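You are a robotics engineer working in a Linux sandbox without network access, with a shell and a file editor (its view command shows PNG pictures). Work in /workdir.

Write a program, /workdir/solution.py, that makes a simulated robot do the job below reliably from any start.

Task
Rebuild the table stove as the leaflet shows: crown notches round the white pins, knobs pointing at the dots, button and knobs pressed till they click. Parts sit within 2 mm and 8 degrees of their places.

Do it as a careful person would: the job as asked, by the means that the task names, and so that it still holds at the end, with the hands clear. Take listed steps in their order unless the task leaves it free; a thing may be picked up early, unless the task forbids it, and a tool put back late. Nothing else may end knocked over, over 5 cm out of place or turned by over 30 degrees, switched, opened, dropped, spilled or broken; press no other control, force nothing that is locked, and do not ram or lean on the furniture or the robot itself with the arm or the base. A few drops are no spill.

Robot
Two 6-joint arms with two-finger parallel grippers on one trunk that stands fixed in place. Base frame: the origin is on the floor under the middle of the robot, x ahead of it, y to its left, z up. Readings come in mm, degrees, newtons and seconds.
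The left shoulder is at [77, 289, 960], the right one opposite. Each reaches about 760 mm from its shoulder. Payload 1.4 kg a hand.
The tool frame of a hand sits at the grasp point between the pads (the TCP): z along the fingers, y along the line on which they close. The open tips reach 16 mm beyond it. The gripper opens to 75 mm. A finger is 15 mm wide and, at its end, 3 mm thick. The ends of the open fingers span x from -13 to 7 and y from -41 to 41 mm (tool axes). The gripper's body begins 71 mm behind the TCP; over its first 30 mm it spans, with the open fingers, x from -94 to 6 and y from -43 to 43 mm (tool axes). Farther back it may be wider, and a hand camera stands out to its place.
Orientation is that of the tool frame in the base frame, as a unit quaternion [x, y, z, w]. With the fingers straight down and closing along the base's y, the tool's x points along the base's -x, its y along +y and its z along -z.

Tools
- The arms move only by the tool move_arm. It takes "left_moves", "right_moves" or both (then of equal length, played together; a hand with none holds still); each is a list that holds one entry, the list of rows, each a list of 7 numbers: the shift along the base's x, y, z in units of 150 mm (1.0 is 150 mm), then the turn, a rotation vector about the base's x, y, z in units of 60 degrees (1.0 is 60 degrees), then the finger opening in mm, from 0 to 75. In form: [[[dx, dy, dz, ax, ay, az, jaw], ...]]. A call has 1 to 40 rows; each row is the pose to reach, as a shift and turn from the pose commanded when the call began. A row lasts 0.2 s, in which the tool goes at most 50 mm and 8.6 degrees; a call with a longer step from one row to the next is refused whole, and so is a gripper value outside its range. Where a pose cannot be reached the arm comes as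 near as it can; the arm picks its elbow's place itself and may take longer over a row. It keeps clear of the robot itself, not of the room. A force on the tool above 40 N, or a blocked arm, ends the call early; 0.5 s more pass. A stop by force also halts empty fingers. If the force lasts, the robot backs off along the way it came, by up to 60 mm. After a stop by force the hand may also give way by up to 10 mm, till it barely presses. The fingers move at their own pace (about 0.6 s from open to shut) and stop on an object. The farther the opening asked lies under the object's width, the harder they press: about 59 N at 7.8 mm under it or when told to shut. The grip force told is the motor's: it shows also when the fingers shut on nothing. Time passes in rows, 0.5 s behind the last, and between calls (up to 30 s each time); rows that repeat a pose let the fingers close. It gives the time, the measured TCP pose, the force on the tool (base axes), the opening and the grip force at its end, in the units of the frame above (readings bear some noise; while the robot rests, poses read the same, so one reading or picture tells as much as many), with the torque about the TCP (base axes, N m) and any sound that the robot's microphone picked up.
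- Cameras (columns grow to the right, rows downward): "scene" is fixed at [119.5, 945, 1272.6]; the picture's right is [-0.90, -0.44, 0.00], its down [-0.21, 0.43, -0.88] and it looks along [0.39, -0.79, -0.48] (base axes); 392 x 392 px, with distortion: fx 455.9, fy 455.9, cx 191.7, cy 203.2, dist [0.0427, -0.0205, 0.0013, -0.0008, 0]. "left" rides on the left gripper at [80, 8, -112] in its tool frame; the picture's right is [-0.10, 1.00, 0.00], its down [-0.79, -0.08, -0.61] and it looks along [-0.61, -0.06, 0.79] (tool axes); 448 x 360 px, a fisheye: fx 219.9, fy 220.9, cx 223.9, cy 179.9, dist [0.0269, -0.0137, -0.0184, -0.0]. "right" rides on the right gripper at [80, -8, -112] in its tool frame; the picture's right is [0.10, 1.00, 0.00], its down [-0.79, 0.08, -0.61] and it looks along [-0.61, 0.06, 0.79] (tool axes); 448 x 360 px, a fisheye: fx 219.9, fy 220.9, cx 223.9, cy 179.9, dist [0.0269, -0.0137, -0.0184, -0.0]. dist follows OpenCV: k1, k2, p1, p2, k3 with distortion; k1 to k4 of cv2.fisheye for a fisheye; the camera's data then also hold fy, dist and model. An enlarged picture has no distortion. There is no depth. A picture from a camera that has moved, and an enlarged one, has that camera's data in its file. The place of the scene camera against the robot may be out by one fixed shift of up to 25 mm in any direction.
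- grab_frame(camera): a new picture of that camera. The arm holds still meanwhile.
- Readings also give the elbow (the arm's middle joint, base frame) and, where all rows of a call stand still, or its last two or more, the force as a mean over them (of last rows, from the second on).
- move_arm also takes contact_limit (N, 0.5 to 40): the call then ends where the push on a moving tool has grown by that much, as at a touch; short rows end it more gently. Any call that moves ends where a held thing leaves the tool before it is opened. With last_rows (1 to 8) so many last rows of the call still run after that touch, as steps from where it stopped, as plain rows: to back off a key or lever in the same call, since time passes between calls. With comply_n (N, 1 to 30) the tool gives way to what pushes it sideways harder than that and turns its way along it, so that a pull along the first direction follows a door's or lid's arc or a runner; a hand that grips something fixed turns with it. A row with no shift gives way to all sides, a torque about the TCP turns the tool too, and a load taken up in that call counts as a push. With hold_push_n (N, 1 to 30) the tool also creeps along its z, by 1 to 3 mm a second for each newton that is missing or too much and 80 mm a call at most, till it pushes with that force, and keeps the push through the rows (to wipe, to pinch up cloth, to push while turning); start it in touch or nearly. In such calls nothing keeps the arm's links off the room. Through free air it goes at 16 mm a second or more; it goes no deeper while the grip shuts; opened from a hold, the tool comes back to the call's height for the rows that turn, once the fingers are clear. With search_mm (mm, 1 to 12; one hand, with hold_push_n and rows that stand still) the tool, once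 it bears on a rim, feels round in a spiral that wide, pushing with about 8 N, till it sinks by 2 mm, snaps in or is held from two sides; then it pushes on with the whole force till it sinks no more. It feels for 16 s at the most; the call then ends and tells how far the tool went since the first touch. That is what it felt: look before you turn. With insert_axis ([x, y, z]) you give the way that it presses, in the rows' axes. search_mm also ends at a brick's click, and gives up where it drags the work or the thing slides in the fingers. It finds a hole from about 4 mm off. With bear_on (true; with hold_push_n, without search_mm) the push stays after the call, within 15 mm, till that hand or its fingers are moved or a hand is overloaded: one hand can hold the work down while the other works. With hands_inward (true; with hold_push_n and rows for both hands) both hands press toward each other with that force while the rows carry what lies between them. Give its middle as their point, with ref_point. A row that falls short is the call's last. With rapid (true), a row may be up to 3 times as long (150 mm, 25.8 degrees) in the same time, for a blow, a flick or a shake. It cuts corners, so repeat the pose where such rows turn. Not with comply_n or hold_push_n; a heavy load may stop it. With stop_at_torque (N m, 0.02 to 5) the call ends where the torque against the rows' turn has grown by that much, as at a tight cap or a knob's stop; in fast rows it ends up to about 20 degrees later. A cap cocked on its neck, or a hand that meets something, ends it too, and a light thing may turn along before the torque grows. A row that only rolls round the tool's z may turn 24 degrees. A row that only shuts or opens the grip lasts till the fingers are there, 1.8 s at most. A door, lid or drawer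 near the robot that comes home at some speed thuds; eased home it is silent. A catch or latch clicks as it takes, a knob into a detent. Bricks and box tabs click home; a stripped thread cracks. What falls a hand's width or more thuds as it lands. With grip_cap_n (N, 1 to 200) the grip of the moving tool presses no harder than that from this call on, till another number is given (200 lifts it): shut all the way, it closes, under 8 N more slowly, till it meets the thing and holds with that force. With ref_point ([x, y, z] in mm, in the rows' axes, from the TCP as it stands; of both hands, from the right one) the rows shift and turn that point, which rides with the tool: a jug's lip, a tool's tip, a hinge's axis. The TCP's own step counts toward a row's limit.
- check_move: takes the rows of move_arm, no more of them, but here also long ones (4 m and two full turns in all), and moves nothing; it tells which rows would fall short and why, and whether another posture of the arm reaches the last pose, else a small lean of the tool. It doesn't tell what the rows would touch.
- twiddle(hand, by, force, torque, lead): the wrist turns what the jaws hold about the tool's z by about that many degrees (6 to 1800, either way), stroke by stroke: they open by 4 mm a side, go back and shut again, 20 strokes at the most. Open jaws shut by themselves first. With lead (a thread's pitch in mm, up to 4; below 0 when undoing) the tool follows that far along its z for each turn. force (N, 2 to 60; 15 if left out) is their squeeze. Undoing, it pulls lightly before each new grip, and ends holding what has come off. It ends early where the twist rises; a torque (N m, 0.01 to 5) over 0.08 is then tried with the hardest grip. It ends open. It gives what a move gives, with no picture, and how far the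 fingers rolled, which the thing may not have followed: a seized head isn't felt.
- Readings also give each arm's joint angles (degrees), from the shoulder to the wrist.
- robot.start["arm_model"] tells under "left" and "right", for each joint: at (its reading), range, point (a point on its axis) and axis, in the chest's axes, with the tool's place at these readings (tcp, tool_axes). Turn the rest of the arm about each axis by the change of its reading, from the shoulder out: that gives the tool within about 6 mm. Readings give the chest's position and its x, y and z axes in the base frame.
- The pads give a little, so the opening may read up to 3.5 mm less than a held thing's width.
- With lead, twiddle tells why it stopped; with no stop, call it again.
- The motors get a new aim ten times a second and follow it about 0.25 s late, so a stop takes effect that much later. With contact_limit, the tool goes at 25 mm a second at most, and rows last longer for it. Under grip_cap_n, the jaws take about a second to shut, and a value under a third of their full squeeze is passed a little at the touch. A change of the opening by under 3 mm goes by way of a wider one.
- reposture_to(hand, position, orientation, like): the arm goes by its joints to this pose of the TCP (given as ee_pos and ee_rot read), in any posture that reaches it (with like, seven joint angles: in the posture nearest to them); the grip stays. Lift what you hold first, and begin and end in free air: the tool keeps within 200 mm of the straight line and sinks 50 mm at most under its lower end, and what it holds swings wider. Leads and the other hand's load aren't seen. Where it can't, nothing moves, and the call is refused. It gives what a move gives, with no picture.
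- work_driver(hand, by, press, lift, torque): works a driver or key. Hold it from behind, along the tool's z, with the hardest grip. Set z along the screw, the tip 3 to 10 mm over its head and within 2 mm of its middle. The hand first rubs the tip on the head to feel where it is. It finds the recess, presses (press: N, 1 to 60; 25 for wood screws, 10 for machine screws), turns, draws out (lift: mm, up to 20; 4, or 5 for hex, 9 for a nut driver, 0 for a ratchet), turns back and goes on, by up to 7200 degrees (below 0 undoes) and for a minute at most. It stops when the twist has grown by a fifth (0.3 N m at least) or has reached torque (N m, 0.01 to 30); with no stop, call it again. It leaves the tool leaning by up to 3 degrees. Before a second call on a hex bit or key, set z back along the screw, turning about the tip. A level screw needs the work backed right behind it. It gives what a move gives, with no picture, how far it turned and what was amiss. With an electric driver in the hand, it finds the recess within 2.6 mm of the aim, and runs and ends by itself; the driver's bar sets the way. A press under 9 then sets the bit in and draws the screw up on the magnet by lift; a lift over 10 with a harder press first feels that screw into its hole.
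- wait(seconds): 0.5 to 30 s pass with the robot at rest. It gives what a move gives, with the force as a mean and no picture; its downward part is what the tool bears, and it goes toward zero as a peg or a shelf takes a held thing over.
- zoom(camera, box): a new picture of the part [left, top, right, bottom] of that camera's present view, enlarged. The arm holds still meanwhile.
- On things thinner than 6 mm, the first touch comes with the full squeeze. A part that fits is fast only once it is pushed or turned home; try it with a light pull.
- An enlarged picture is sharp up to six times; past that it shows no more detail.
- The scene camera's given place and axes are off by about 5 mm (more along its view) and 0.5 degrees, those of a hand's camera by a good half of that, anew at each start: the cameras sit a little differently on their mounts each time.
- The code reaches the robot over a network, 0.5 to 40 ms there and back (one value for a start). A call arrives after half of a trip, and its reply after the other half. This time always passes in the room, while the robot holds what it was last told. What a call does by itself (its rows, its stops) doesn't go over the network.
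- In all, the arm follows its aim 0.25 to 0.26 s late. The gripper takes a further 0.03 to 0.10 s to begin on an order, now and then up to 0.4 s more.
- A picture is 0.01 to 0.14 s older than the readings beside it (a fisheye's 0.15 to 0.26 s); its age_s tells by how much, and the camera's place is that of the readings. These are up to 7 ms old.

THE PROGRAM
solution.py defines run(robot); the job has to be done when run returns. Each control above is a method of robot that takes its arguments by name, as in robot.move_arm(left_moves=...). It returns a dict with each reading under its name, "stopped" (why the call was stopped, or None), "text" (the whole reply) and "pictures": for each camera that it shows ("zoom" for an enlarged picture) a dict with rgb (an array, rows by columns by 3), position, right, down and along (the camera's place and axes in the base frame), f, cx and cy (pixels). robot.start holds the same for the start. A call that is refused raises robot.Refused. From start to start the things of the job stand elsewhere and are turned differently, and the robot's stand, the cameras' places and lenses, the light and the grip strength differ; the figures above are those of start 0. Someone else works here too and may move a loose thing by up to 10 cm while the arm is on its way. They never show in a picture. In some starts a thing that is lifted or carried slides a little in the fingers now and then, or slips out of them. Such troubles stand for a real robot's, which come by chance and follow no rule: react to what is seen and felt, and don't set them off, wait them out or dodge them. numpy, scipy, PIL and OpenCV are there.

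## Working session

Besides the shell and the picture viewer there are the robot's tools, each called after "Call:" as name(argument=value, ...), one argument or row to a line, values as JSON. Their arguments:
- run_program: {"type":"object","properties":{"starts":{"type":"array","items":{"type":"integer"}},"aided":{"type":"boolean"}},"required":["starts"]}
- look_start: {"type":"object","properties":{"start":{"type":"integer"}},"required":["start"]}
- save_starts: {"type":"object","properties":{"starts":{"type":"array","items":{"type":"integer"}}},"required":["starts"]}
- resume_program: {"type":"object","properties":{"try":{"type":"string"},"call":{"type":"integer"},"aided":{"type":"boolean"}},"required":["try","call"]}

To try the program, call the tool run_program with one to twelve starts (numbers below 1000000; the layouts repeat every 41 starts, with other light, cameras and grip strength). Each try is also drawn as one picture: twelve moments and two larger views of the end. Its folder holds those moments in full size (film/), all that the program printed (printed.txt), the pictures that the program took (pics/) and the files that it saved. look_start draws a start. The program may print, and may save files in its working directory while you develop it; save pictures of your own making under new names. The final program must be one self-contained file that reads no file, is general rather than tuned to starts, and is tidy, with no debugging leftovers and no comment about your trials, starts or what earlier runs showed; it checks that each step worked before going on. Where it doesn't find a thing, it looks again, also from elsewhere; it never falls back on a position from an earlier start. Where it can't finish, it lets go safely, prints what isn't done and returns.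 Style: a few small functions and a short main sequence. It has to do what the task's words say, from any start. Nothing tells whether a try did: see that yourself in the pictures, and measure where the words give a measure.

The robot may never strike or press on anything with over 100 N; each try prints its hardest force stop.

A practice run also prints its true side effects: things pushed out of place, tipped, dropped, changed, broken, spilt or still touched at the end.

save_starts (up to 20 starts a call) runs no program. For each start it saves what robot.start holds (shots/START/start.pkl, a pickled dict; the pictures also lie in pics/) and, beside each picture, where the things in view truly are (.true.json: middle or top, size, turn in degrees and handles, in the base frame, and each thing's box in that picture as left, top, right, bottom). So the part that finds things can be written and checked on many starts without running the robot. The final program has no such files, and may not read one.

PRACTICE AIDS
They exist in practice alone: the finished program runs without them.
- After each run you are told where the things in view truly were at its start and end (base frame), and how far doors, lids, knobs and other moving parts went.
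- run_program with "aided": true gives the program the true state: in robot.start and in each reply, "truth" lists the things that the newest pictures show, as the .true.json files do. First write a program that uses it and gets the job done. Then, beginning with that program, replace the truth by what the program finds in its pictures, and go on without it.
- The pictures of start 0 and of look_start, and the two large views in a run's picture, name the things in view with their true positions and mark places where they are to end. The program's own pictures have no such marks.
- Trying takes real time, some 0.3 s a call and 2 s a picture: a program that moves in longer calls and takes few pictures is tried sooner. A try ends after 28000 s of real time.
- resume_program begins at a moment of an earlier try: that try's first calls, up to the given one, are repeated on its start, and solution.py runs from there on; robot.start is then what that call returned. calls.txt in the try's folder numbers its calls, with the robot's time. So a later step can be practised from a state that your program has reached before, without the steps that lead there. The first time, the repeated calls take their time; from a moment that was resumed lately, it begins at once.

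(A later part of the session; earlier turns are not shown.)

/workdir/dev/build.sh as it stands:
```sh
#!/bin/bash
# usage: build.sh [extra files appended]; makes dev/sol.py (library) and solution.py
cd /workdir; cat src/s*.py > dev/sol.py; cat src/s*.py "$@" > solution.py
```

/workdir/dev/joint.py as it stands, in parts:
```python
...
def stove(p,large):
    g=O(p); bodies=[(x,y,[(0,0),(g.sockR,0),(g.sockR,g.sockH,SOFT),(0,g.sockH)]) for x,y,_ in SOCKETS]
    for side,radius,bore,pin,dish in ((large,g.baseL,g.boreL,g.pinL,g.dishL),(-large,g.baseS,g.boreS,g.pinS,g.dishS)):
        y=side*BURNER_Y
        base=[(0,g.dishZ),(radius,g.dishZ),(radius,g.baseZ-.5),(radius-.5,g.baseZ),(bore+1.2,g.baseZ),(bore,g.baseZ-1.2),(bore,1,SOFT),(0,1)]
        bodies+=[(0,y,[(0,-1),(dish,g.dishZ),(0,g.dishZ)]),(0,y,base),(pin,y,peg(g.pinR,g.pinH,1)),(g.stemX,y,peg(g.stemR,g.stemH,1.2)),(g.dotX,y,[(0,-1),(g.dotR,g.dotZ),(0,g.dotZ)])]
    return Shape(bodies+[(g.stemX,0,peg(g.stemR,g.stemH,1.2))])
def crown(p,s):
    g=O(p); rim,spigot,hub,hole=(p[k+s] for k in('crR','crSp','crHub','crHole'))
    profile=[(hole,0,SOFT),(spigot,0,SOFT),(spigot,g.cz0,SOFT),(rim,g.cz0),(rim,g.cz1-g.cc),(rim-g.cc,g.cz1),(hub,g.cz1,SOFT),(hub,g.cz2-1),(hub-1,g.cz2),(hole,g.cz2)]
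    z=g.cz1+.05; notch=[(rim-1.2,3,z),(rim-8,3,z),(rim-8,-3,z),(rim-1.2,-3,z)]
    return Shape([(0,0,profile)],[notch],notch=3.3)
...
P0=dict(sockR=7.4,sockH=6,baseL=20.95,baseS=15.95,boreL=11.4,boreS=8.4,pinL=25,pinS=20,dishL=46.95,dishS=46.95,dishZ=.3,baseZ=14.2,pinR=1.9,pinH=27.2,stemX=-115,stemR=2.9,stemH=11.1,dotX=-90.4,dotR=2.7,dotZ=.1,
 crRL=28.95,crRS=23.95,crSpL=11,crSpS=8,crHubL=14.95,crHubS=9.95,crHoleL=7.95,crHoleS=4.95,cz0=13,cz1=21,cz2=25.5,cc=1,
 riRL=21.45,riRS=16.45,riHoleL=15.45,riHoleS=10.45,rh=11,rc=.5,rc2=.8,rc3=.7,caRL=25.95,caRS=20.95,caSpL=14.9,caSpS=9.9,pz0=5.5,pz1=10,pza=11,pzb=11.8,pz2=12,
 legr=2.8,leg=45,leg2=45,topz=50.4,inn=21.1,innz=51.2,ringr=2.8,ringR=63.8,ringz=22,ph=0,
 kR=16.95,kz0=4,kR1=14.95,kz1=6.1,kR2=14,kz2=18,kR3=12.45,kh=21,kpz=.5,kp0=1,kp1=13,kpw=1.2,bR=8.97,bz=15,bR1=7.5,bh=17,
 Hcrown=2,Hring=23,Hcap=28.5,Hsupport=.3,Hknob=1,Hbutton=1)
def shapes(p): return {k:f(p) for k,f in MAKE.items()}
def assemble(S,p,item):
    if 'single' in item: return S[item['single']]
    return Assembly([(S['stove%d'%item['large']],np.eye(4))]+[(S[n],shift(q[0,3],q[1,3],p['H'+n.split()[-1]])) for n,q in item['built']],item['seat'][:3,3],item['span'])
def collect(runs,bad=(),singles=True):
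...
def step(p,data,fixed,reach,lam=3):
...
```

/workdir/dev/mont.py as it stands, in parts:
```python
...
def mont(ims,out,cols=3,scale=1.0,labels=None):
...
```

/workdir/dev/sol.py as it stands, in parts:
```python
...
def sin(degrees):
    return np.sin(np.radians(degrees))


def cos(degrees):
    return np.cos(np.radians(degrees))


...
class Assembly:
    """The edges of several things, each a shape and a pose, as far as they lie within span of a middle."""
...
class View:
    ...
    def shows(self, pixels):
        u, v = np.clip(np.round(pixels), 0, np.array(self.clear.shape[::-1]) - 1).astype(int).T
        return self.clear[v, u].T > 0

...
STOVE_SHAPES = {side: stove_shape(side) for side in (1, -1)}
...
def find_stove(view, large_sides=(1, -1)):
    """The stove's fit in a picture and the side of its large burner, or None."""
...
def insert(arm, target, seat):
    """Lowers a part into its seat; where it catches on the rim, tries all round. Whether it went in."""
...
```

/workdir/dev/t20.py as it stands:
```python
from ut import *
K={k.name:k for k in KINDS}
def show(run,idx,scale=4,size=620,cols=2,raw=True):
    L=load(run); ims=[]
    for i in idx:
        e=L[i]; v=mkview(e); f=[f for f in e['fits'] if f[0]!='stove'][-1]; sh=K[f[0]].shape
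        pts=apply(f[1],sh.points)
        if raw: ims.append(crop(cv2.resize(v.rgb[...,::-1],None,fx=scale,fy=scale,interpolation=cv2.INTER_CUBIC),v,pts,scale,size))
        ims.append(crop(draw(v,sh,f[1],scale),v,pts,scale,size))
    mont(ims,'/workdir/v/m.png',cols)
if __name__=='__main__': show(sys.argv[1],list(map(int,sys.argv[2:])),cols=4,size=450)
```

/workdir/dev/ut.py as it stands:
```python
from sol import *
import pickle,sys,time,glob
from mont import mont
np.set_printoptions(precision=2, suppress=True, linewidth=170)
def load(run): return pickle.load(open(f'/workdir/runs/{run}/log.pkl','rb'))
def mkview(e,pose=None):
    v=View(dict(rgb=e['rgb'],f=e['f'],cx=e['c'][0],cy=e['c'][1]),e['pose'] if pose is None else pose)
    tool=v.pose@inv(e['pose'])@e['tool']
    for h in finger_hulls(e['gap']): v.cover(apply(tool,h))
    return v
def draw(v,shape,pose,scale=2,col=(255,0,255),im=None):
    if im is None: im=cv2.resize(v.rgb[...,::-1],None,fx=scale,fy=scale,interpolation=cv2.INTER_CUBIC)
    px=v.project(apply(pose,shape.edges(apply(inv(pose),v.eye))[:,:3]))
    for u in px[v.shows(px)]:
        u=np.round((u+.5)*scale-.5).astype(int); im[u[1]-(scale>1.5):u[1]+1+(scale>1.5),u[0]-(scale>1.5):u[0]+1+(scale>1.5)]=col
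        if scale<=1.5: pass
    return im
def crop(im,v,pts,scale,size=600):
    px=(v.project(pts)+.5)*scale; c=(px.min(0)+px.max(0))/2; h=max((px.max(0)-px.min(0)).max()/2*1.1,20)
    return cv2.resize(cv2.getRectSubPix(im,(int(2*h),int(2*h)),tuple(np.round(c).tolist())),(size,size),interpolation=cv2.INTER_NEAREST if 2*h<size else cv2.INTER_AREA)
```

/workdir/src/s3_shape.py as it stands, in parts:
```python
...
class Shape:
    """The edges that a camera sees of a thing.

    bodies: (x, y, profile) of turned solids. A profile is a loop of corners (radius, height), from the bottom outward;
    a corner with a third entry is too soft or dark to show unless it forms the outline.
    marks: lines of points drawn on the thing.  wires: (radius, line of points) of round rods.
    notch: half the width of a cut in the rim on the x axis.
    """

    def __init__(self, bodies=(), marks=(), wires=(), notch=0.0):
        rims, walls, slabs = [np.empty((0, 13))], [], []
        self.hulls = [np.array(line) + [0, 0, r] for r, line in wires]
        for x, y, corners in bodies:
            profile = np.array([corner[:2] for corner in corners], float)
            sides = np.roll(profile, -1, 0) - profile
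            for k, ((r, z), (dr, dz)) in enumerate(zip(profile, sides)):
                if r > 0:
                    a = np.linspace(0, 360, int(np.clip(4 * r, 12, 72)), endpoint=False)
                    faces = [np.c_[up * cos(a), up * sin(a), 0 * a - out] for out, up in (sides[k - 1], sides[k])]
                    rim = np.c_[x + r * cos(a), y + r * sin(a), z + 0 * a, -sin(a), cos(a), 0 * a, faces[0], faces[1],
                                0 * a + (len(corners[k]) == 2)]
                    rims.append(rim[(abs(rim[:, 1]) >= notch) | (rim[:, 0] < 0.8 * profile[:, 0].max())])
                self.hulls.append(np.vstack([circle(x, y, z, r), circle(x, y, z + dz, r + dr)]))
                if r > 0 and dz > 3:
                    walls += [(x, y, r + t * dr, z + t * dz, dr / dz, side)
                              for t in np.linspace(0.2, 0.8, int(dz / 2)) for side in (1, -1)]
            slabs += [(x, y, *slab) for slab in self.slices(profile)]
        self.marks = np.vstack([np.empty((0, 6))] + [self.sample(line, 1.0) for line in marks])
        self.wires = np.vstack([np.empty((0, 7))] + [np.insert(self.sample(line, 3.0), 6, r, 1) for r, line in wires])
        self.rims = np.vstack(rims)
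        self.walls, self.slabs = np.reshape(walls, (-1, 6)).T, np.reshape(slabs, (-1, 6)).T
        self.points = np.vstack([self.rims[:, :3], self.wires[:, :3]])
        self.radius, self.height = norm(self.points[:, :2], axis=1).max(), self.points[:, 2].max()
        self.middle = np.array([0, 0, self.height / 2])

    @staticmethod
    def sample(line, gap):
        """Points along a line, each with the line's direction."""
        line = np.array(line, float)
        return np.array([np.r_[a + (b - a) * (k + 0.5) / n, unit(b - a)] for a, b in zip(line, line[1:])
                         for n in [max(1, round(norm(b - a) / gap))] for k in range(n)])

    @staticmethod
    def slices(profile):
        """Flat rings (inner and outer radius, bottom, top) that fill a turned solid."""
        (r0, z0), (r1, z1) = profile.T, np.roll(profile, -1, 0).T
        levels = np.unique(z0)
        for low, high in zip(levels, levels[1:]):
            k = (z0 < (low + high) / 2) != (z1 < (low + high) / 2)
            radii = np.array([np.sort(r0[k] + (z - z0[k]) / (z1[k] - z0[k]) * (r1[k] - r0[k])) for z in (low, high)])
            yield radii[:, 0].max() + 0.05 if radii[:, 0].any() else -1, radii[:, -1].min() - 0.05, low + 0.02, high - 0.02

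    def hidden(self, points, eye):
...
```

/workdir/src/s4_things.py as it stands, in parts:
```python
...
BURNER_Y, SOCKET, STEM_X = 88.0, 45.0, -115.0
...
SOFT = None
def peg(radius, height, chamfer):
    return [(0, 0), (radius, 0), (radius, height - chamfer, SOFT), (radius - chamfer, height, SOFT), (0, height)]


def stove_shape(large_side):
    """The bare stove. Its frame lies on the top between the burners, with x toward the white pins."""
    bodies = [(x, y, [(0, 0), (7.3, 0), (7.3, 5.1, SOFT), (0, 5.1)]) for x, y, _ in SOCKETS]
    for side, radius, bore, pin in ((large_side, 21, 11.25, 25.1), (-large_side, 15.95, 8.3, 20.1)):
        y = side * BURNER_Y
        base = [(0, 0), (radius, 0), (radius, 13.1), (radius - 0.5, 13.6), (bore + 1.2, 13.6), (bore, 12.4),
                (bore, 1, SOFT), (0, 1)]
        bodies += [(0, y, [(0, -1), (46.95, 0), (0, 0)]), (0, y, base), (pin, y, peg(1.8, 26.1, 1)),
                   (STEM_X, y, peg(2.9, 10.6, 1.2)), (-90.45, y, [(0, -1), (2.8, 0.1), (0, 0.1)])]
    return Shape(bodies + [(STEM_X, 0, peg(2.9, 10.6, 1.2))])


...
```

```bash
cd /workdir; sed "s/\['stopped.*pictures'\]//" runs/016_start4/printed.txt | grep -v "move . {} \[1.*\] $" | cut -c1-200 | head -150
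```

```text
 513    0 LEG pan support left cost 3.2 tilt 29 [636. 460. 740.] -> [554. 169. 802.] final
 514  805   move l {} [33.73  8.4 ] z 857.2 F [-2.2 -0.9 -0.2] 
 516  807   v1 measure_loose 0.66 [-0.  -0.5  0.3  1.9  3.7  1.6]
 525  815   lower short -1.5 [-0.   0.1] F [ 0.9 -0.5 -0.4]
 527  818   gap 5.2 off [-0.1 -0.4  0.1  1.3 -0.7  1.2]
 529  822   v2 measure_held 0.43 [ 0.   0.5 -0.4 -2.   0.7  0.2]
 530  822   v3 stove 0.42 [-0.3 -0.1 -0.1 -1.4 -0.1 -0. ]
 534  825   v4 measure_held 0.41 [ 0.2 -0.1  0.1  0.3 -0.1 -0.3]
 535  825   v5 stove 0.44 [-0.3 -0.1 -0.2 -1.3 -0.8  0.4]
 539  830   insert True calls 1 [0.8 0.4 0.1] F [1.  0.5 0.6]
 540  831   lower short -0.5 [-0.2  0.1] F [1.3 0.  1.3]
 543  834   v6 seated 0.68 [ 0.2  0.4 -0.1 -0.1 -1.3  2.4]
 543  834   v6 stove 0.33 [ 0.6 -0.6 -1.  -1.7 -6.2 -0.3]
   seated? pan support 0.68 [-0.79  0.62  0.58  0.14  4.13  1.8 ] across 3.4 along 3.4
Trying again: the pan support doesn't sit right
 543  834 LEG pan support left cost 1.8 tilt 15 [552. 167. 804.] -> [554. 169. 802.] final
 545  837   v8 measure_loose 0.63 [-0.   0.1  0.1  0.   0.6 -2.8]
 552  844   lower short 0.3 [-0.5  0.5] F [-0.9  0.1 -0.1]
 554  847   gap 5.5 off [-0.   0.3 -0.   0.  -0.5 -0.3]
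 556  849   v9 measure_held 0.61 [ 0.2  0.   0.  -0.3  0.4 -1. ]
 557  849   v10 stove 0.24 [ 0.7 -0.8  0.  -3.1 -1.4  1.5]
Trying again: the stove is not where it stood
 557  849 LEG pan support left cost 1.8 tilt 15 [552. 168. 801.] -> [554. 169. 802.] final
 559  851   v12 measure_loose 0.63 [-0.   0.   0.4 -0.7  1.5  0.2]
 565  858   lower short -0.4 [0.6 0.3] F [-0.4  0.1 -0.2]
 567  861   gap 5.3 off [-0.3  0.1  0.2 -0.3 -0.1  0.7]
 569  862   v13 measure_held 0.59 [-0.  -0.2 -0.3  0.4 -0.8 -0.6]
 570  862   v14 stove 0.43 [-0.1  0.  -0.2 -1.3 -0.5 -0.3]
 574  866   v15 measure_held 0.60 [-0.   0.   0.  -0.  -0.  -0.1]
 575  866   v16 stove 0.43 [-0.2 -0.  -0.2 -1.2 -0.4  0.8]
 579  871   insert True calls 1 [ 0.1 -0.2 -0.4] F [ 0.4  0.  -1.5]
 582  873   lower short 0.2 [-0.1 -0.6] F [ 0.9  0.4 -1. ]
 585  876   v17 seated 0.68 [ 0.2  0.  -0.  -1.   0.6  0.8]
 585  876   v17 stove 0.38 [ 0.5 -1.6 -0.3 -1.9 -4.  -0.7]
   seated? pan support 0.68 [-0.65  1.71  0.27 -0.41  3.58  1.51] across 3.0 along 2.8
Trying again: the pan support doesn't sit right
 585  876 LEG pan support left cost 1.8 tilt 15 [551. 169. 803.] -> [554. 169. 802.] final
 587  879   v19 measure_loose 0.62 [ 0.   0.   0.1  0.2  0.6 -2.1]
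 595  887   lower short -0.6 [ 0.1 -0.2] F [ 0.6 -0.3  0.3]
 597  890   gap 5.7 off [-0.  -0.3 -0.1  0.2  0.2  0.9]
 599  892   v20 measure_held 0.59 [ 0.   0.1 -0.1  0.3 -1.1 -0.7]
 600  892   v21 stove 0.41 [-0.1  0.  -0.3 -1.5 -0.8 -0.3]
 604  895   v22 measure_held 0.62 [-0.1 -0.   0.   0.  -0.1 -0.1]
 605  895   v23 stove 0.44 [-0.2 -0.  -0.2 -1.4 -0.6  0.5]
 609  900   insert True calls 1 [ 0.1  0.8 -1. ] F [-1.4  0.9 -2. ]
 611  901   lower short 0.1 [ 0.4 -0.1] F [-2.   0.4 -1.4]
 614  904   v24 seated 0.69 [ 0.   0.3  0.  -1.8  0.4  0.1]
 614  904   v24 stove 0.42 [ 0.4  0.1 -0.2 -2.8 -0.3  0.5]
   seated? pan support 0.69 [-0.58  0.16  0.21  0.29  0.06 -0.76] across 0.7 along -0.6
 614  904 LEG knob right cost 0.6 tilt 15 [ 355. -264.  745.] -> [439.  -7. 803.] final
 618  913   v27 measure_loose 0.77 [-0.2 -0.2  0.  -1.3  1.1 -0.7]
 620  915   v28 measure_loose 0.74 [-0.1 -0.  -0.  -0.5  1.3 -2. ]
 623  918   lower short 0.1 [0.  0.4] F [-1.7 -0.4  1.5]
 625  921   gap 29.0 off [ 0.1 -0.1 -0.1 -0.2  0.   0.3]
 627  925   v29 measure_held 0.74 [-0.1 -0.1  0.4  1.8  0.5  1.6]
 628  925   v30 stove 0.22 [  0.2  -0.3  -0.4 -13.2   6.5   0.3]
Trying again: the stove is not where it stood
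 628  925 LEG knob right cost 0.6 tilt 15 [ 354. -266.  742.] -> [439.  -7. 803.] final
 630  931   v33 measure_loose 0.16 [109.9   3.7  -0.  -13.1   7.1  13.6]
Trying again: the knob is not where it lay
 630  931 LEG knob right cost 1.3 tilt 7 [ 442. -138.  747.] -> [439.  -7. 803.] final
 632  936   v35 measure_loose 0.75 [ 0.2 -0.1 -0.2  1.  -0.3  0.1]
 635  938   v36 measure_loose 0.67 [ 0.  -0.   0.1 -0.2 -0.3 -0.5]
 638  942   lower short 0.1 [-0.  -0.4] F [0.2 0.1 1.6]
 640  944   gap 27.2 off [-0.3 -0.   0.3  0.  -0.  -0.2]
 642  948   v37 measure_held 0.68 [-0.4 -0.4  1.2  1.1  1.7  0.1]
 643  948   v38 stove 0.33 [ 0.6 -0.1  0.1 -7.7 -0.2 -3.3]
 647  952   v39 measure_held 0.66 [-0.   0.1 -0.1 -0.  -0.   0. ]
 648  952   v40 stove 0.40 [  0.2   0.3  -0.5 -10.1   3.5  -0.8]
 692  991   insert True calls 41 [-8.3 -1.1  1.8] F [-2.5 -1.8 -0.1]
press 2 [-8.16 -1.27 -0.29] [-0.3 -0.7  1.4]  
press 4 [-8.16 -1.27 -0.79] [2.1 2.4 6.3]  
press 6 [-8.37 -1.57 -1.  ] [2.8 1.7 7.9]  
press 8 [-8.47 -1.57 -1.5 ] [ 1.6  1.7 10. ]  
press 10 [-8.47 -1.48 -1.92] [ 2.7  1.3 11.1]  
press 12 [-8.68 -1.47 -2.32] [ 0.9 -0.2 14.5]  
press 14 [-9.07 -1.28 -3.02] [ 2.4  1.2 17.1]  
press 16 [-9.18 -1.18 -3.34] [ 0.9  0.3 18.9]  
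press 18 [-9.18 -1.28 -3.74] [ 1.3  0.9 22.4]  
press 20 [-9.39 -1.29 -4.27] [ 0.8 -0.4 22.8]  
press 22 [-9.4  -1.48 -4.95] [-1.2 -1.1 24.5]  
press 24 [-9.7  -1.97 -5.33] [-1.9 -2.8 25.8]  
press 26 [-10.99  -2.16  -6.7 ] [-0.3 -0.8 28.2]  
press 28 [-11.7   -2.67  -8.51] [-1.1 -1.6 28.9]  
press 30 [-11.8   -2.77  -9.78] [ 0.9 -0.7 29.6]  
press 32 [-12.31  -3.07 -11.27] [-0.4 -1.2 30.1]  
 709 1007   move r {} [20.48  0.82] z 814.7 F [-1.2 -1.7 31.2] 
press 34 [-12.41  -3.17 -11.87] [-1.2 -1.7 31.2]  
 713 1010   v41 seated 0.83 [ 0.5 -1.5 -0.4  0.8 -0.   2.3]
 713 1010   v41 stove 0.24 [ -0.2   0.   -0.8 -13.7   3.8   1.5]
   seated? knob 0.83 [ 0.74  0.09  0.27 -4.79 -0.93 -1.02] across 4.8 along 1.5
Trying again: the knob doesn't sit right
 713 1010 LEG knob right cost 0.5 tilt 7 [420.  -4. 803.] -> [439.  -7. 803.] final
 716 1017   v43 measure_loose 0.73 [-0.2  0.2 -0.1 -0.6 -0.  -0.7]
 720 1020   v44 measure_loose 0.77 [-0.   0.  -0.1  0.1 -1.2 -1.1]
 724 1024   lower short 0.5 [-0.2 -0.3] F [-0.4  0.6  1. ]
 726 1026   gap 27.8 off [-0.1  0.   0.2  0.2  0.4 -0.4]
 728 1028   v45 measure_held 0.77 [ 0.3  0.2  0.5 -2.7 -0.7  0.1]
 729 1028   v46 stove 0.18 [ -0.    0.2  -0.1 -13.8  -5.4   1.6]
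Trying again: the stove is not where it stood
 729 1028 LEG knob right cost 0.6 tilt 7 [419.  -5. 802.] -> [439.  -7. 803.] final
 731 1030   v48 measure_loose 0.78 [-21.1  16.5  -3.   16.5  -0.8   7.5]
Trying again: the knob lies otherwise than planned
 731 1030 LEG knob left cost 1.3 tilt 22 [436.  -6. 809.] -> [439.  -7. 803.] final
 735 1042   v50 measure_loose 0.78 [-0.7  0.2 -0.6  1.  -4.7 -0.1]
 737 1044   v51 measure_loose 0.77 [ 0.   0.1 -0.2  0.4 -0.1 -2.4]
 739 1046   lower short 0.2 [-0.3 -0.6] F [0.3 0.5 0.7]
 741 1048   gap 28.5 off [ 0.  -0.4  0.1  0.5  0.3  0.5]
 743 1050   v52 measure_held 0.74 [ 0.2  0.2 -1.1 -0.8 -0.6  1.8]
 744 1050   v53 stove 0.41 [-0.1  0.5 -0.2 -0.5 -2.9  1.9]
 748 1054   v54 measure_held 0.71 [ 0.2 -0.1 -0.1 -0.1  0.   0.1]
 749 1054   v55 stove 0.43 [-0.   0.3 -0.2 -0.3 -2.8  1.7]
 753 1058   insert True calls 1 [-0.4  0.6  6.4] F [ 0.9 -0.3  1.1]
press 2 [-0.24  0.26  2.76] [-1.7  1.6  0.2]  
press 4 [-0.03  0.36  1.05] [-1.3  2.1  0.2]  
press 6 [ 0.17  0.26 -0.35] [-0.7 -0.2  1.7]  
 757 1062   move l {} [2.38 0.62] z 825.4 F [ 1.3 -1.3  4.1] heard: snap
press 8 [-0.23  0.35 -1.26] [ 1.3 -1.3  4.1]  heard: snap
press 10 [-0.22  0.35 -1.87] [ 1.1 -1.2  6.8]  
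press 12 [-0.32  0.45 -2.15] [ 1.6 -2.   9.8]  
press 14 [-0.62  0.44 -2.84] [ 1.1 -1.8 11.6]  
press 16 [-0.62  0.44 -3.25] [-3.4  1.6 11.8]  
press 18 [-0.82  0.44 -3.44] [-2.8  1.4 14.8]  
press 20 [-0.52  1.35 -4.42] [-2.1  1.3 19.7]  
press 22 [-0.52  1.55 -4.7 ] [-1.8 -0.9 20.5]  
press 24 [-0.42  1.45 -4.78] [-2.3  0.  24.6]  
press 26 [-0.62  1.54 -5.28] [-4.3  0.4 25.3]  
press 28 [-1.4   2.43 -6.58] [-4.3  1.1 27.7]  
press 30 [-1.68  2.82 -9.12] [-4.8  1.7 27.3]  
press 32 [ -1.49   2.62 -10.21] [-6.5  1.5 29.1]  
press 34 [ -2.37   3.4  -11.63] [-6.7  1.9 28.1]  
 774 1077   v56 seated 0.73 [-0.  -0.5  1.9 -0.2 -0.1  3.7]
 774 1077   v56 stove 0.24 [-0.3  0.5 -1.4 -8.   2.3  3.6]
   seated? knob 0.73 [ 0.19 -1.09  2.62  8.2  -4.33  0.41] across 8.4 along -3.6
Trying again: the knob doesn't sit right
 774 1077 LEG knob right cost 0.7 tilt 7 [439.  -9. 807.] -> [439.  -7. 803.] final
 778 1088   v58 measure_loose 0.72 [ 0.3  0.9  0.6 -2.1  2.6 -4.5]
 782 1091   v59 measure_loose 0.74 [ 0.1 -0.   0.  -0.1  0.6 -0.1]
 789 1098   lower short 0.7 [0.3 0.7] F [-0.5 -0.8  0.1]
 791 1100   move r {} [3.32 0.24] z 880.3 F [ 0.3  0.3 -0.6] heard: pop
 791 1100   gap 28.2 off [ 0.1 -0.2  0.1  0.3  0.7 -0.5]
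 793 1102   v60 measure_held 0.76 [ 0.4  0.1 -0.  -2.4 -1.2  0.1]
 794 1102   v61 stove 0.20 [  0.2   0.4  -0.1 -13.1  -3.2   0.1]
Trying again: the stove is not where it stood
 794 1102 LEG knob right cost 0.7 tilt 15 [436.  -6. 802.] -> [439.  -7. 803.] final
 796 1104   v63 measure_loose 0.73 [20.  21.9  9.3 -0.3  0.4  7.6]
Trying again: the knob lies otherwise than planned
Not done: the knob and what follows it.
 END calls 798 pics 50 real 1401 cpu 33
```

```bash
cd /workdir/dev; cat >> t20.py <<'E'
def both(run,idx,cols=3,scale=1.4):
    L=load(run); ims=[]
    for i in idx:
        e=L[i]; v=mkview(e); im=cv2.resize(v.rgb[...,::-1],None,fx=scale,fy=scale,interpolation=cv2.INTER_CUBIC)
        for f in e['fits']:
            if f[0]=='stove':
                sh=Assembly([(STOVE_SHAPES[e['large']],np.eye(4))]+[(K[n].shape,p) for n,p in e['built']],e['seat'][:3,3],130); im=draw(v,sh,f[1],scale,(0,255,0),im)
            else: im=draw(v,K[f[0]].shape,f[1],scale,im=im)
        ims.append(im)
    mont(ims,'/workdir/v/m.png',cols,1,[str(i) for i in idx])
E
python3 -c "
from t20 import *
both('016_start4',[30,38,40,53,56,37])"
```

```text
(no output)
```

View /workdir/v/m.png

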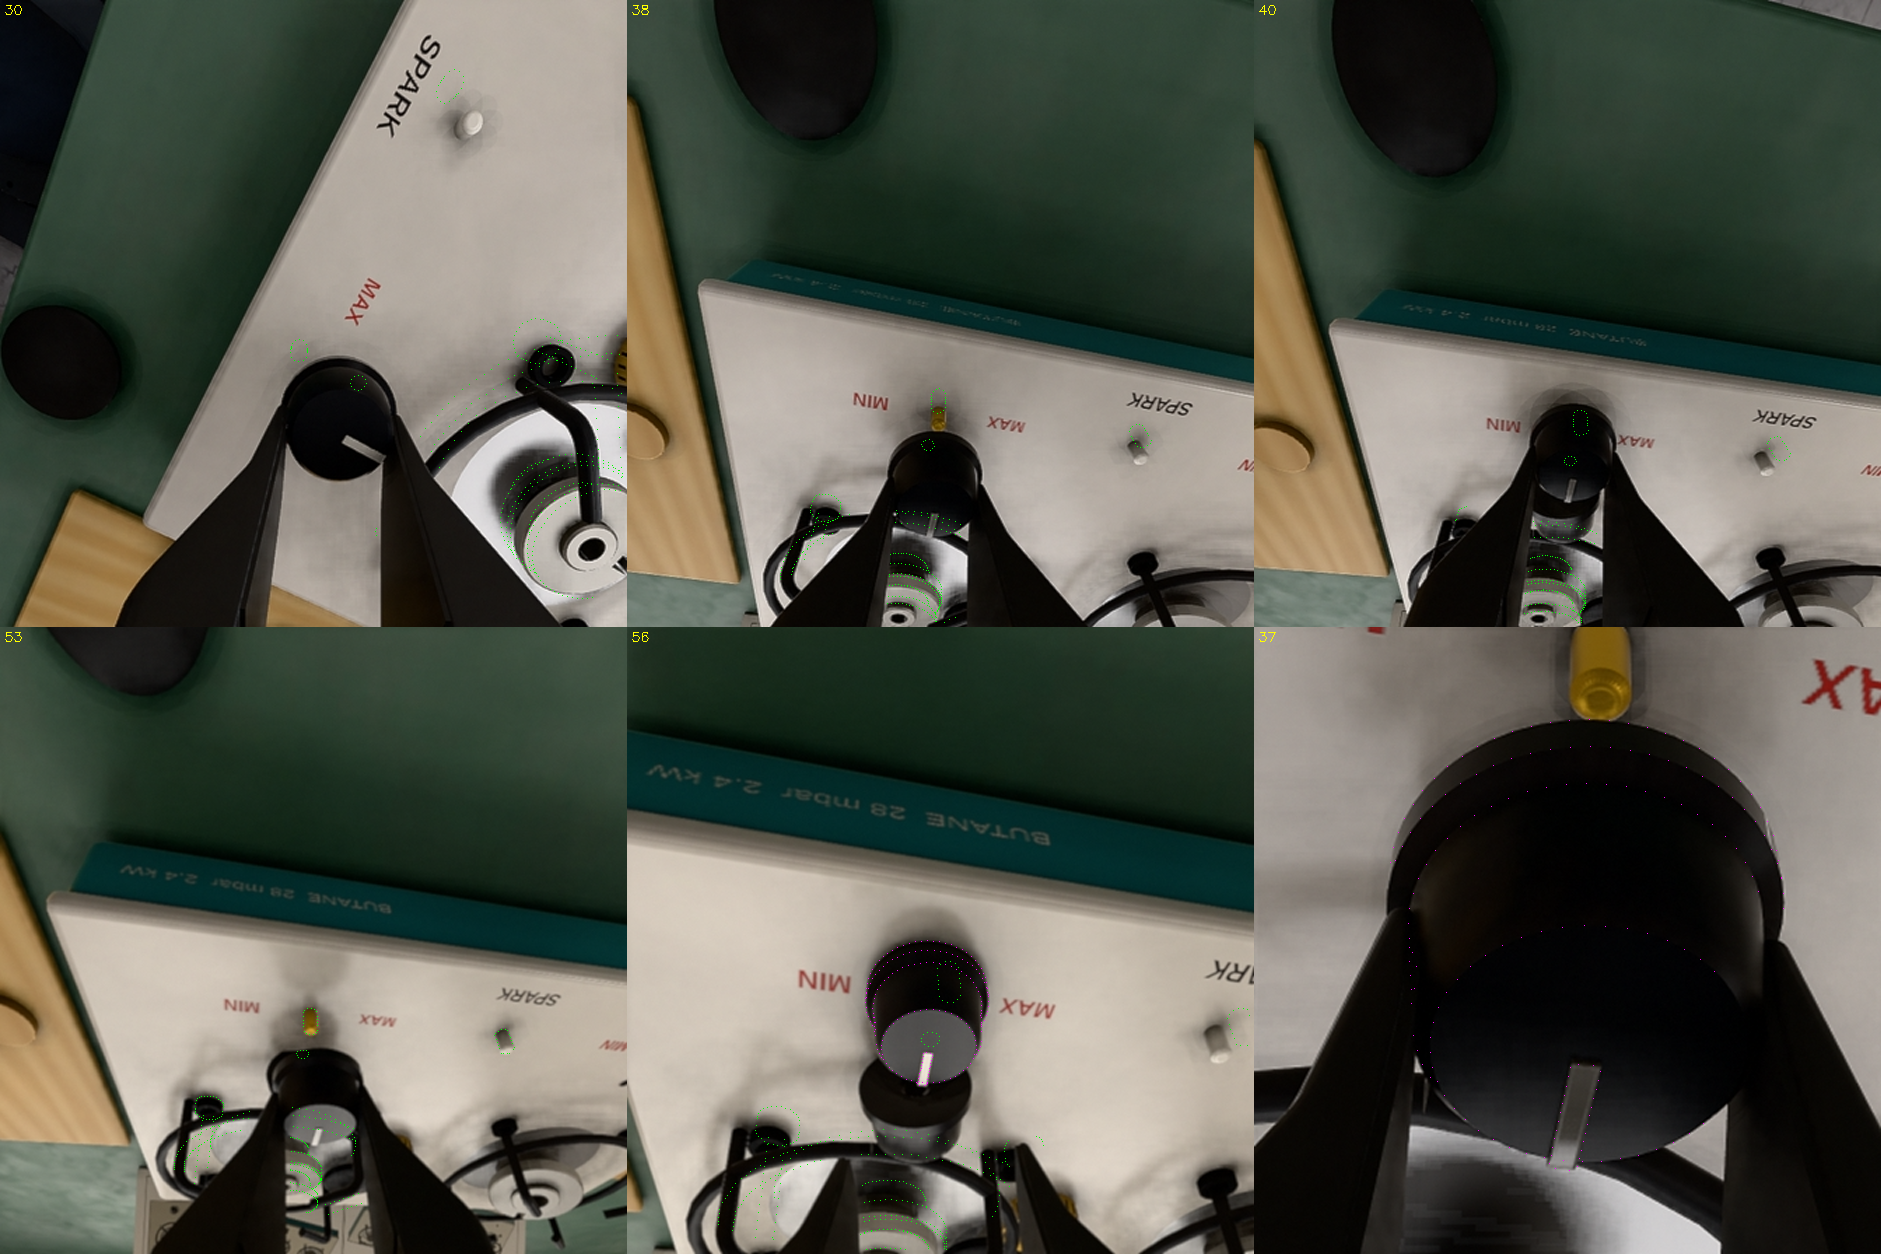

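```bash
cd /workdir
python3 - <<'E'
s=open('src/s3_shape.py').read()
a=s.index("    notch: half the width"); b=s.index("                self.hulls.append(")
s=s[:a]+'''    notch: half the width of a cut in the rim on the x axis.
    plate: (points, outward headings, profile) of a straight-sided plate.
    """

    def __init__(self, bodies=(), marks=(), wires=(), notch=0.0, plate=((), (), ())):
        rims, walls, slabs = [np.empty((0, 13))] + [self.rim(*plate, k) for k in range(1, len(plate[2]) - 1)], [], []
        self.hulls = [np.array(line) + [0, 0, r] for r, line in wires]
        for x, y, corners in bodies:
            profile = np.array([corner[:2] for corner in corners], float)
            for k, ((r, z), (dr, dz)) in enumerate(zip(profile, np.roll(profile, -1, 0) - profile)):
                if r > 0:
                    rim = self.rim((x, y), np.linspace(0, 360, int(np.clip(4 * r, 12, 72)), endpoint=False), corners, k)
                    rims.append(rim[(abs(rim[:, 1]) >= notch) | (rim[:, 0] < 0.8 * profile[:, 0].max())])
'''+s[b:]
s=s.replace('''    @staticmethod
    def sample(''','''    @staticmethod
    def rim(origins, outward, corners, k):
        """A profile's corner along a rim: rows of point, direction, the normals of its two faces, and whether it shows."""
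        before, (r, z), after = (np.array(corners[n % len(corners)][:2]) for n in (k - 1, k, k + 1))
        x, y, ones = cos(outward), sin(outward), np.ones(len(outward))
        faces = [np.c_[up * x, up * y, -out * ones] for out, up in ((r, z) - before, after - (r, z))]
        return np.c_[origins + r * np.c_[x, y], z * ones, -y, x, 0 * ones, faces[0], faces[1], ones * (len(corners[k]) == 2)]

    @staticmethod
    def sample(''')
open('src/s3_shape.py','w').write(s)
s=open('src/s4_things.py').read()
s=s.replace("""    return Shape(bodies + [(STEM_X, 0, peg(2.9, 10.6, 1.2))])""","""    border = np.array([(x, y, way) for x, way in ((-147, 180), (113, 0)) for y in range(-168, 169, 4)]
                      + [(x, y, way) for y, way in ((-180, -90), (180, 90)) for x in range(-135, 102, 4)])
    edge = [(-9, -8), (-1, -8, SOFT), (0, -7, SOFT), (0, -2, SOFT), (-0.6, -0.6, SOFT), (-2, 0, SOFT), (-9, 0)]
    return Shape(bodies + [(STEM_X, 0, peg(2.9, 10.6, 1.2))], plate=(border[:, :2], border[:, 2], edge))""")
open('src/s4_things.py','w').write(s)
s=open('dev/joint.py').read()
s=s.replace("    return Shape(bodies+[(g.stemX,0,peg(g.stemR,g.stemH,1.2))])","""    border=np.array([(x,y,w) for x,w in((g.px0,180),(g.px1,0)) for y in range(-168,169,4)]+[(x,y,w) for y,w in((-g.py,-90),(g.py,90)) for x in range(-135,102,4)])
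    edge=[(-9,g.pt),(-g.pb,g.pt,SOFT),(0,g.pt+g.pb,SOFT),(0,-g.pr,SOFT),(-.3*g.pr,-.3*g.pr,SOFT),(-g.pr,0,SOFT),(-9,0)]
    return Shape(bodies+[(g.stemX,0,peg(g.stemR,g.stemH,1.2))],plate=(border[:,:2],border[:,2],edge))""")
s=s.replace("profile=[(hole,0,SOFT),(spigot,0,SOFT),","profile=[(hole,0,SOFT),(spigot-1.5,0,SOFT),(spigot,1.5,SOFT),").replace(" Hcrown=2,"," px0=-147,px1=113,py=180,pt=-8,pb=1,pr=2,Hcrown=2,")
open('dev/joint.py','w').write(s)
E
dev/build.sh dev/dbg0.py; cd dev; cat > t22.py <<'E'
from joint import *
import joint
p={**P0,**pickle.load(open('joint.pkl','rb'))[0]}
# bare-stove pictures from calibration
data=[]
for run,large in (('015_start4',1),('015_start9',1)):
    L=load(run); st=[e for e in L if e['kind']=='state'][0]
    for i,e in enumerate(L):
        if e['kind']=='look' and e['tag']=='study_stove':
            v=mkview(e); r=find_stove(v,(large,))
            if r: data.append(dict(id=(run,i),v=v,large=large,built=[],seat=np.eye(4),span=400,pose=r[0].pose))
data+=[dict(it,span=400) for it in collect(['015_start4','015_start9'],singles=False) if it['id'][1]<145 and it['id'][1] not in(87,94,88)]
print(len(data)); S=shapes(p)
mont([draw(it['v'],assemble(S,p,it),it['pose'],1.4,(255,0,255)) for it in data[2:5]+data[30:33]],'/workdir/v/m.png',3)
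fixed=[k for k in p if k not in('px0','px1','py','pt','pb','pr')]
for reach in (6,5,4,3,2,2):
    p,sd=step(p,data,fixed,reach,lam=1); print(reach,round(np.mean([it['score'] for it in data]),3),' '.join('%s=%.2f'%(k,p[k]) for k in sd))
pickle.dump((p,None),open('joint2.pkl','wb'))
E
python3 t22.py
```

```text
64
6 0.643 px0=-147.59 px1=113.20 py=179.82 pt=-8.23 pb=0.77 pr=3.12
5 0.73 px0=-147.74 px1=113.08 py=179.83 pt=-8.27 pb=0.73 pr=3.50
4 0.743 px0=-147.79 px1=112.92 py=179.87 pt=-8.27 pb=0.73 pr=3.69
3 0.751 px0=-147.81 px1=112.72 py=179.89 pt=-8.28 pb=0.72 pr=3.80
2 0.759 px0=-147.85 px1=112.58 py=179.92 pt=-8.26 pb=0.74 pr=3.91
2 0.762 px0=-147.87 px1=112.47 py=179.93 pt=-8.24 pb=0.76 pr=3.97
```

View /workdir/v/m.png

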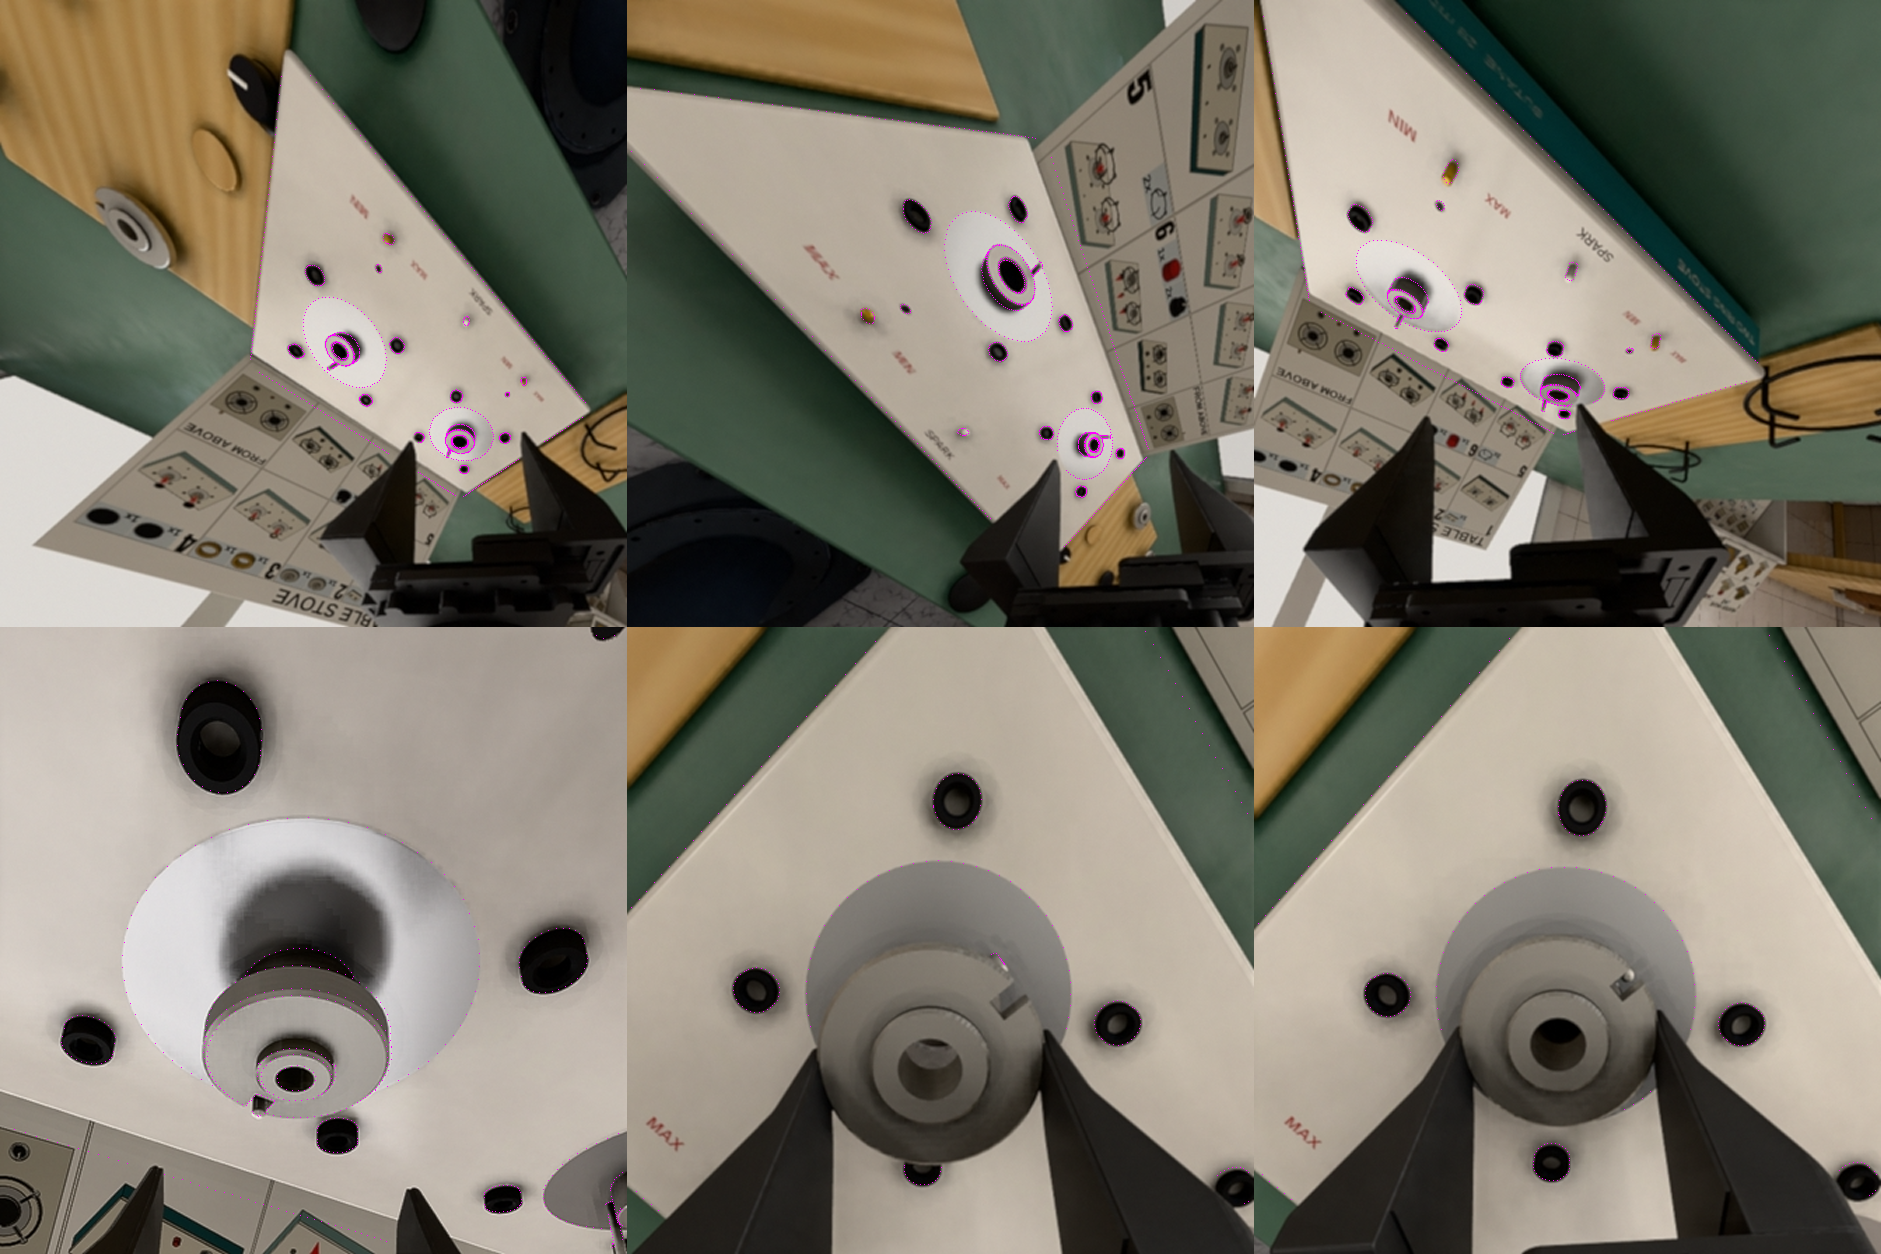

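```bash
cd /workdir/dev; sed -i 's/range(-135,102,4)/range(-136,82,4)/; s/px0=-147,px1=113,py=180,pt=-8,pb=1,pr=2/px0=-147.9,px1=92,py=180,pt=-8.25,pb=.75,pr=4/' joint.py; sed -i "s/^fixed=.*/fixed=[k for k in p if k not in('px0','px1','py','pt','pb','pr','sockH','sockR','dishZ','stemH','stemX','dotX','baseZ','pinH')]/; s/(6,5,4,3,2,2)/(5,4,3,2,2)/" t22.py; python3 t22.py
```

```text
64
5 0.678 sockR=7.26 sockH=5.06 dishZ=-0.05 baseZ=13.59 pinH=25.25 stemX=-115.07 stemH=10.30 dotX=-90.43 px0=-147.84 px1=92.25 py=179.93 pt=-8.19 pb=0.81 pr=3.80
4 0.789 sockR=7.25 sockH=5.04 dishZ=-0.05 baseZ=13.62 pinH=24.85 stemX=-115.09 stemH=10.38 dotX=-90.42 px0=-147.88 px1=92.27 py=179.93 pt=-8.23 pb=0.77 pr=3.83
3 0.802 sockR=7.25 sockH=5.04 dishZ=-0.05 baseZ=13.63 pinH=24.63 stemX=-115.09 stemH=10.47 dotX=-90.42 px0=-147.92 px1=92.29 py=179.94 pt=-8.21 pb=0.79 pr=3.88
2 0.807 sockR=7.26 sockH=5.03 dishZ=-0.05 baseZ=13.64 pinH=24.46 stemX=-115.09 stemH=10.54 dotX=-90.42 px0=-147.94 px1=92.30 py=179.95 pt=-8.19 pb=0.81 pr=3.93
2 0.809 sockR=7.24 sockH=5.05 dishZ=-0.05 baseZ=13.65 pinH=24.32 stemX=-115.08 stemH=10.57 dotX=-90.42 px0=-147.94 px1=92.30 py=179.95 pt=-8.18 pb=0.82 pr=3.94
```

```bash
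cd /workdir; python3 -c "
import cv2,sys; sys.path.insert(0,'dev'); from mont import mont; import glob
fs=[glob.glob(f'shots/{s}/pics/*_{c}.png')[0] for s in (18,19,30) for c in ('scene','left')]
mont([cv2.resize(cv2.imread(f),None,fx=1.4,fy=1.4,interpolation=cv2.INTER_CUBIC) for f in fs[0::2]+fs[1::2]],'v/m.png',3)"
```

```text
(no output)
```

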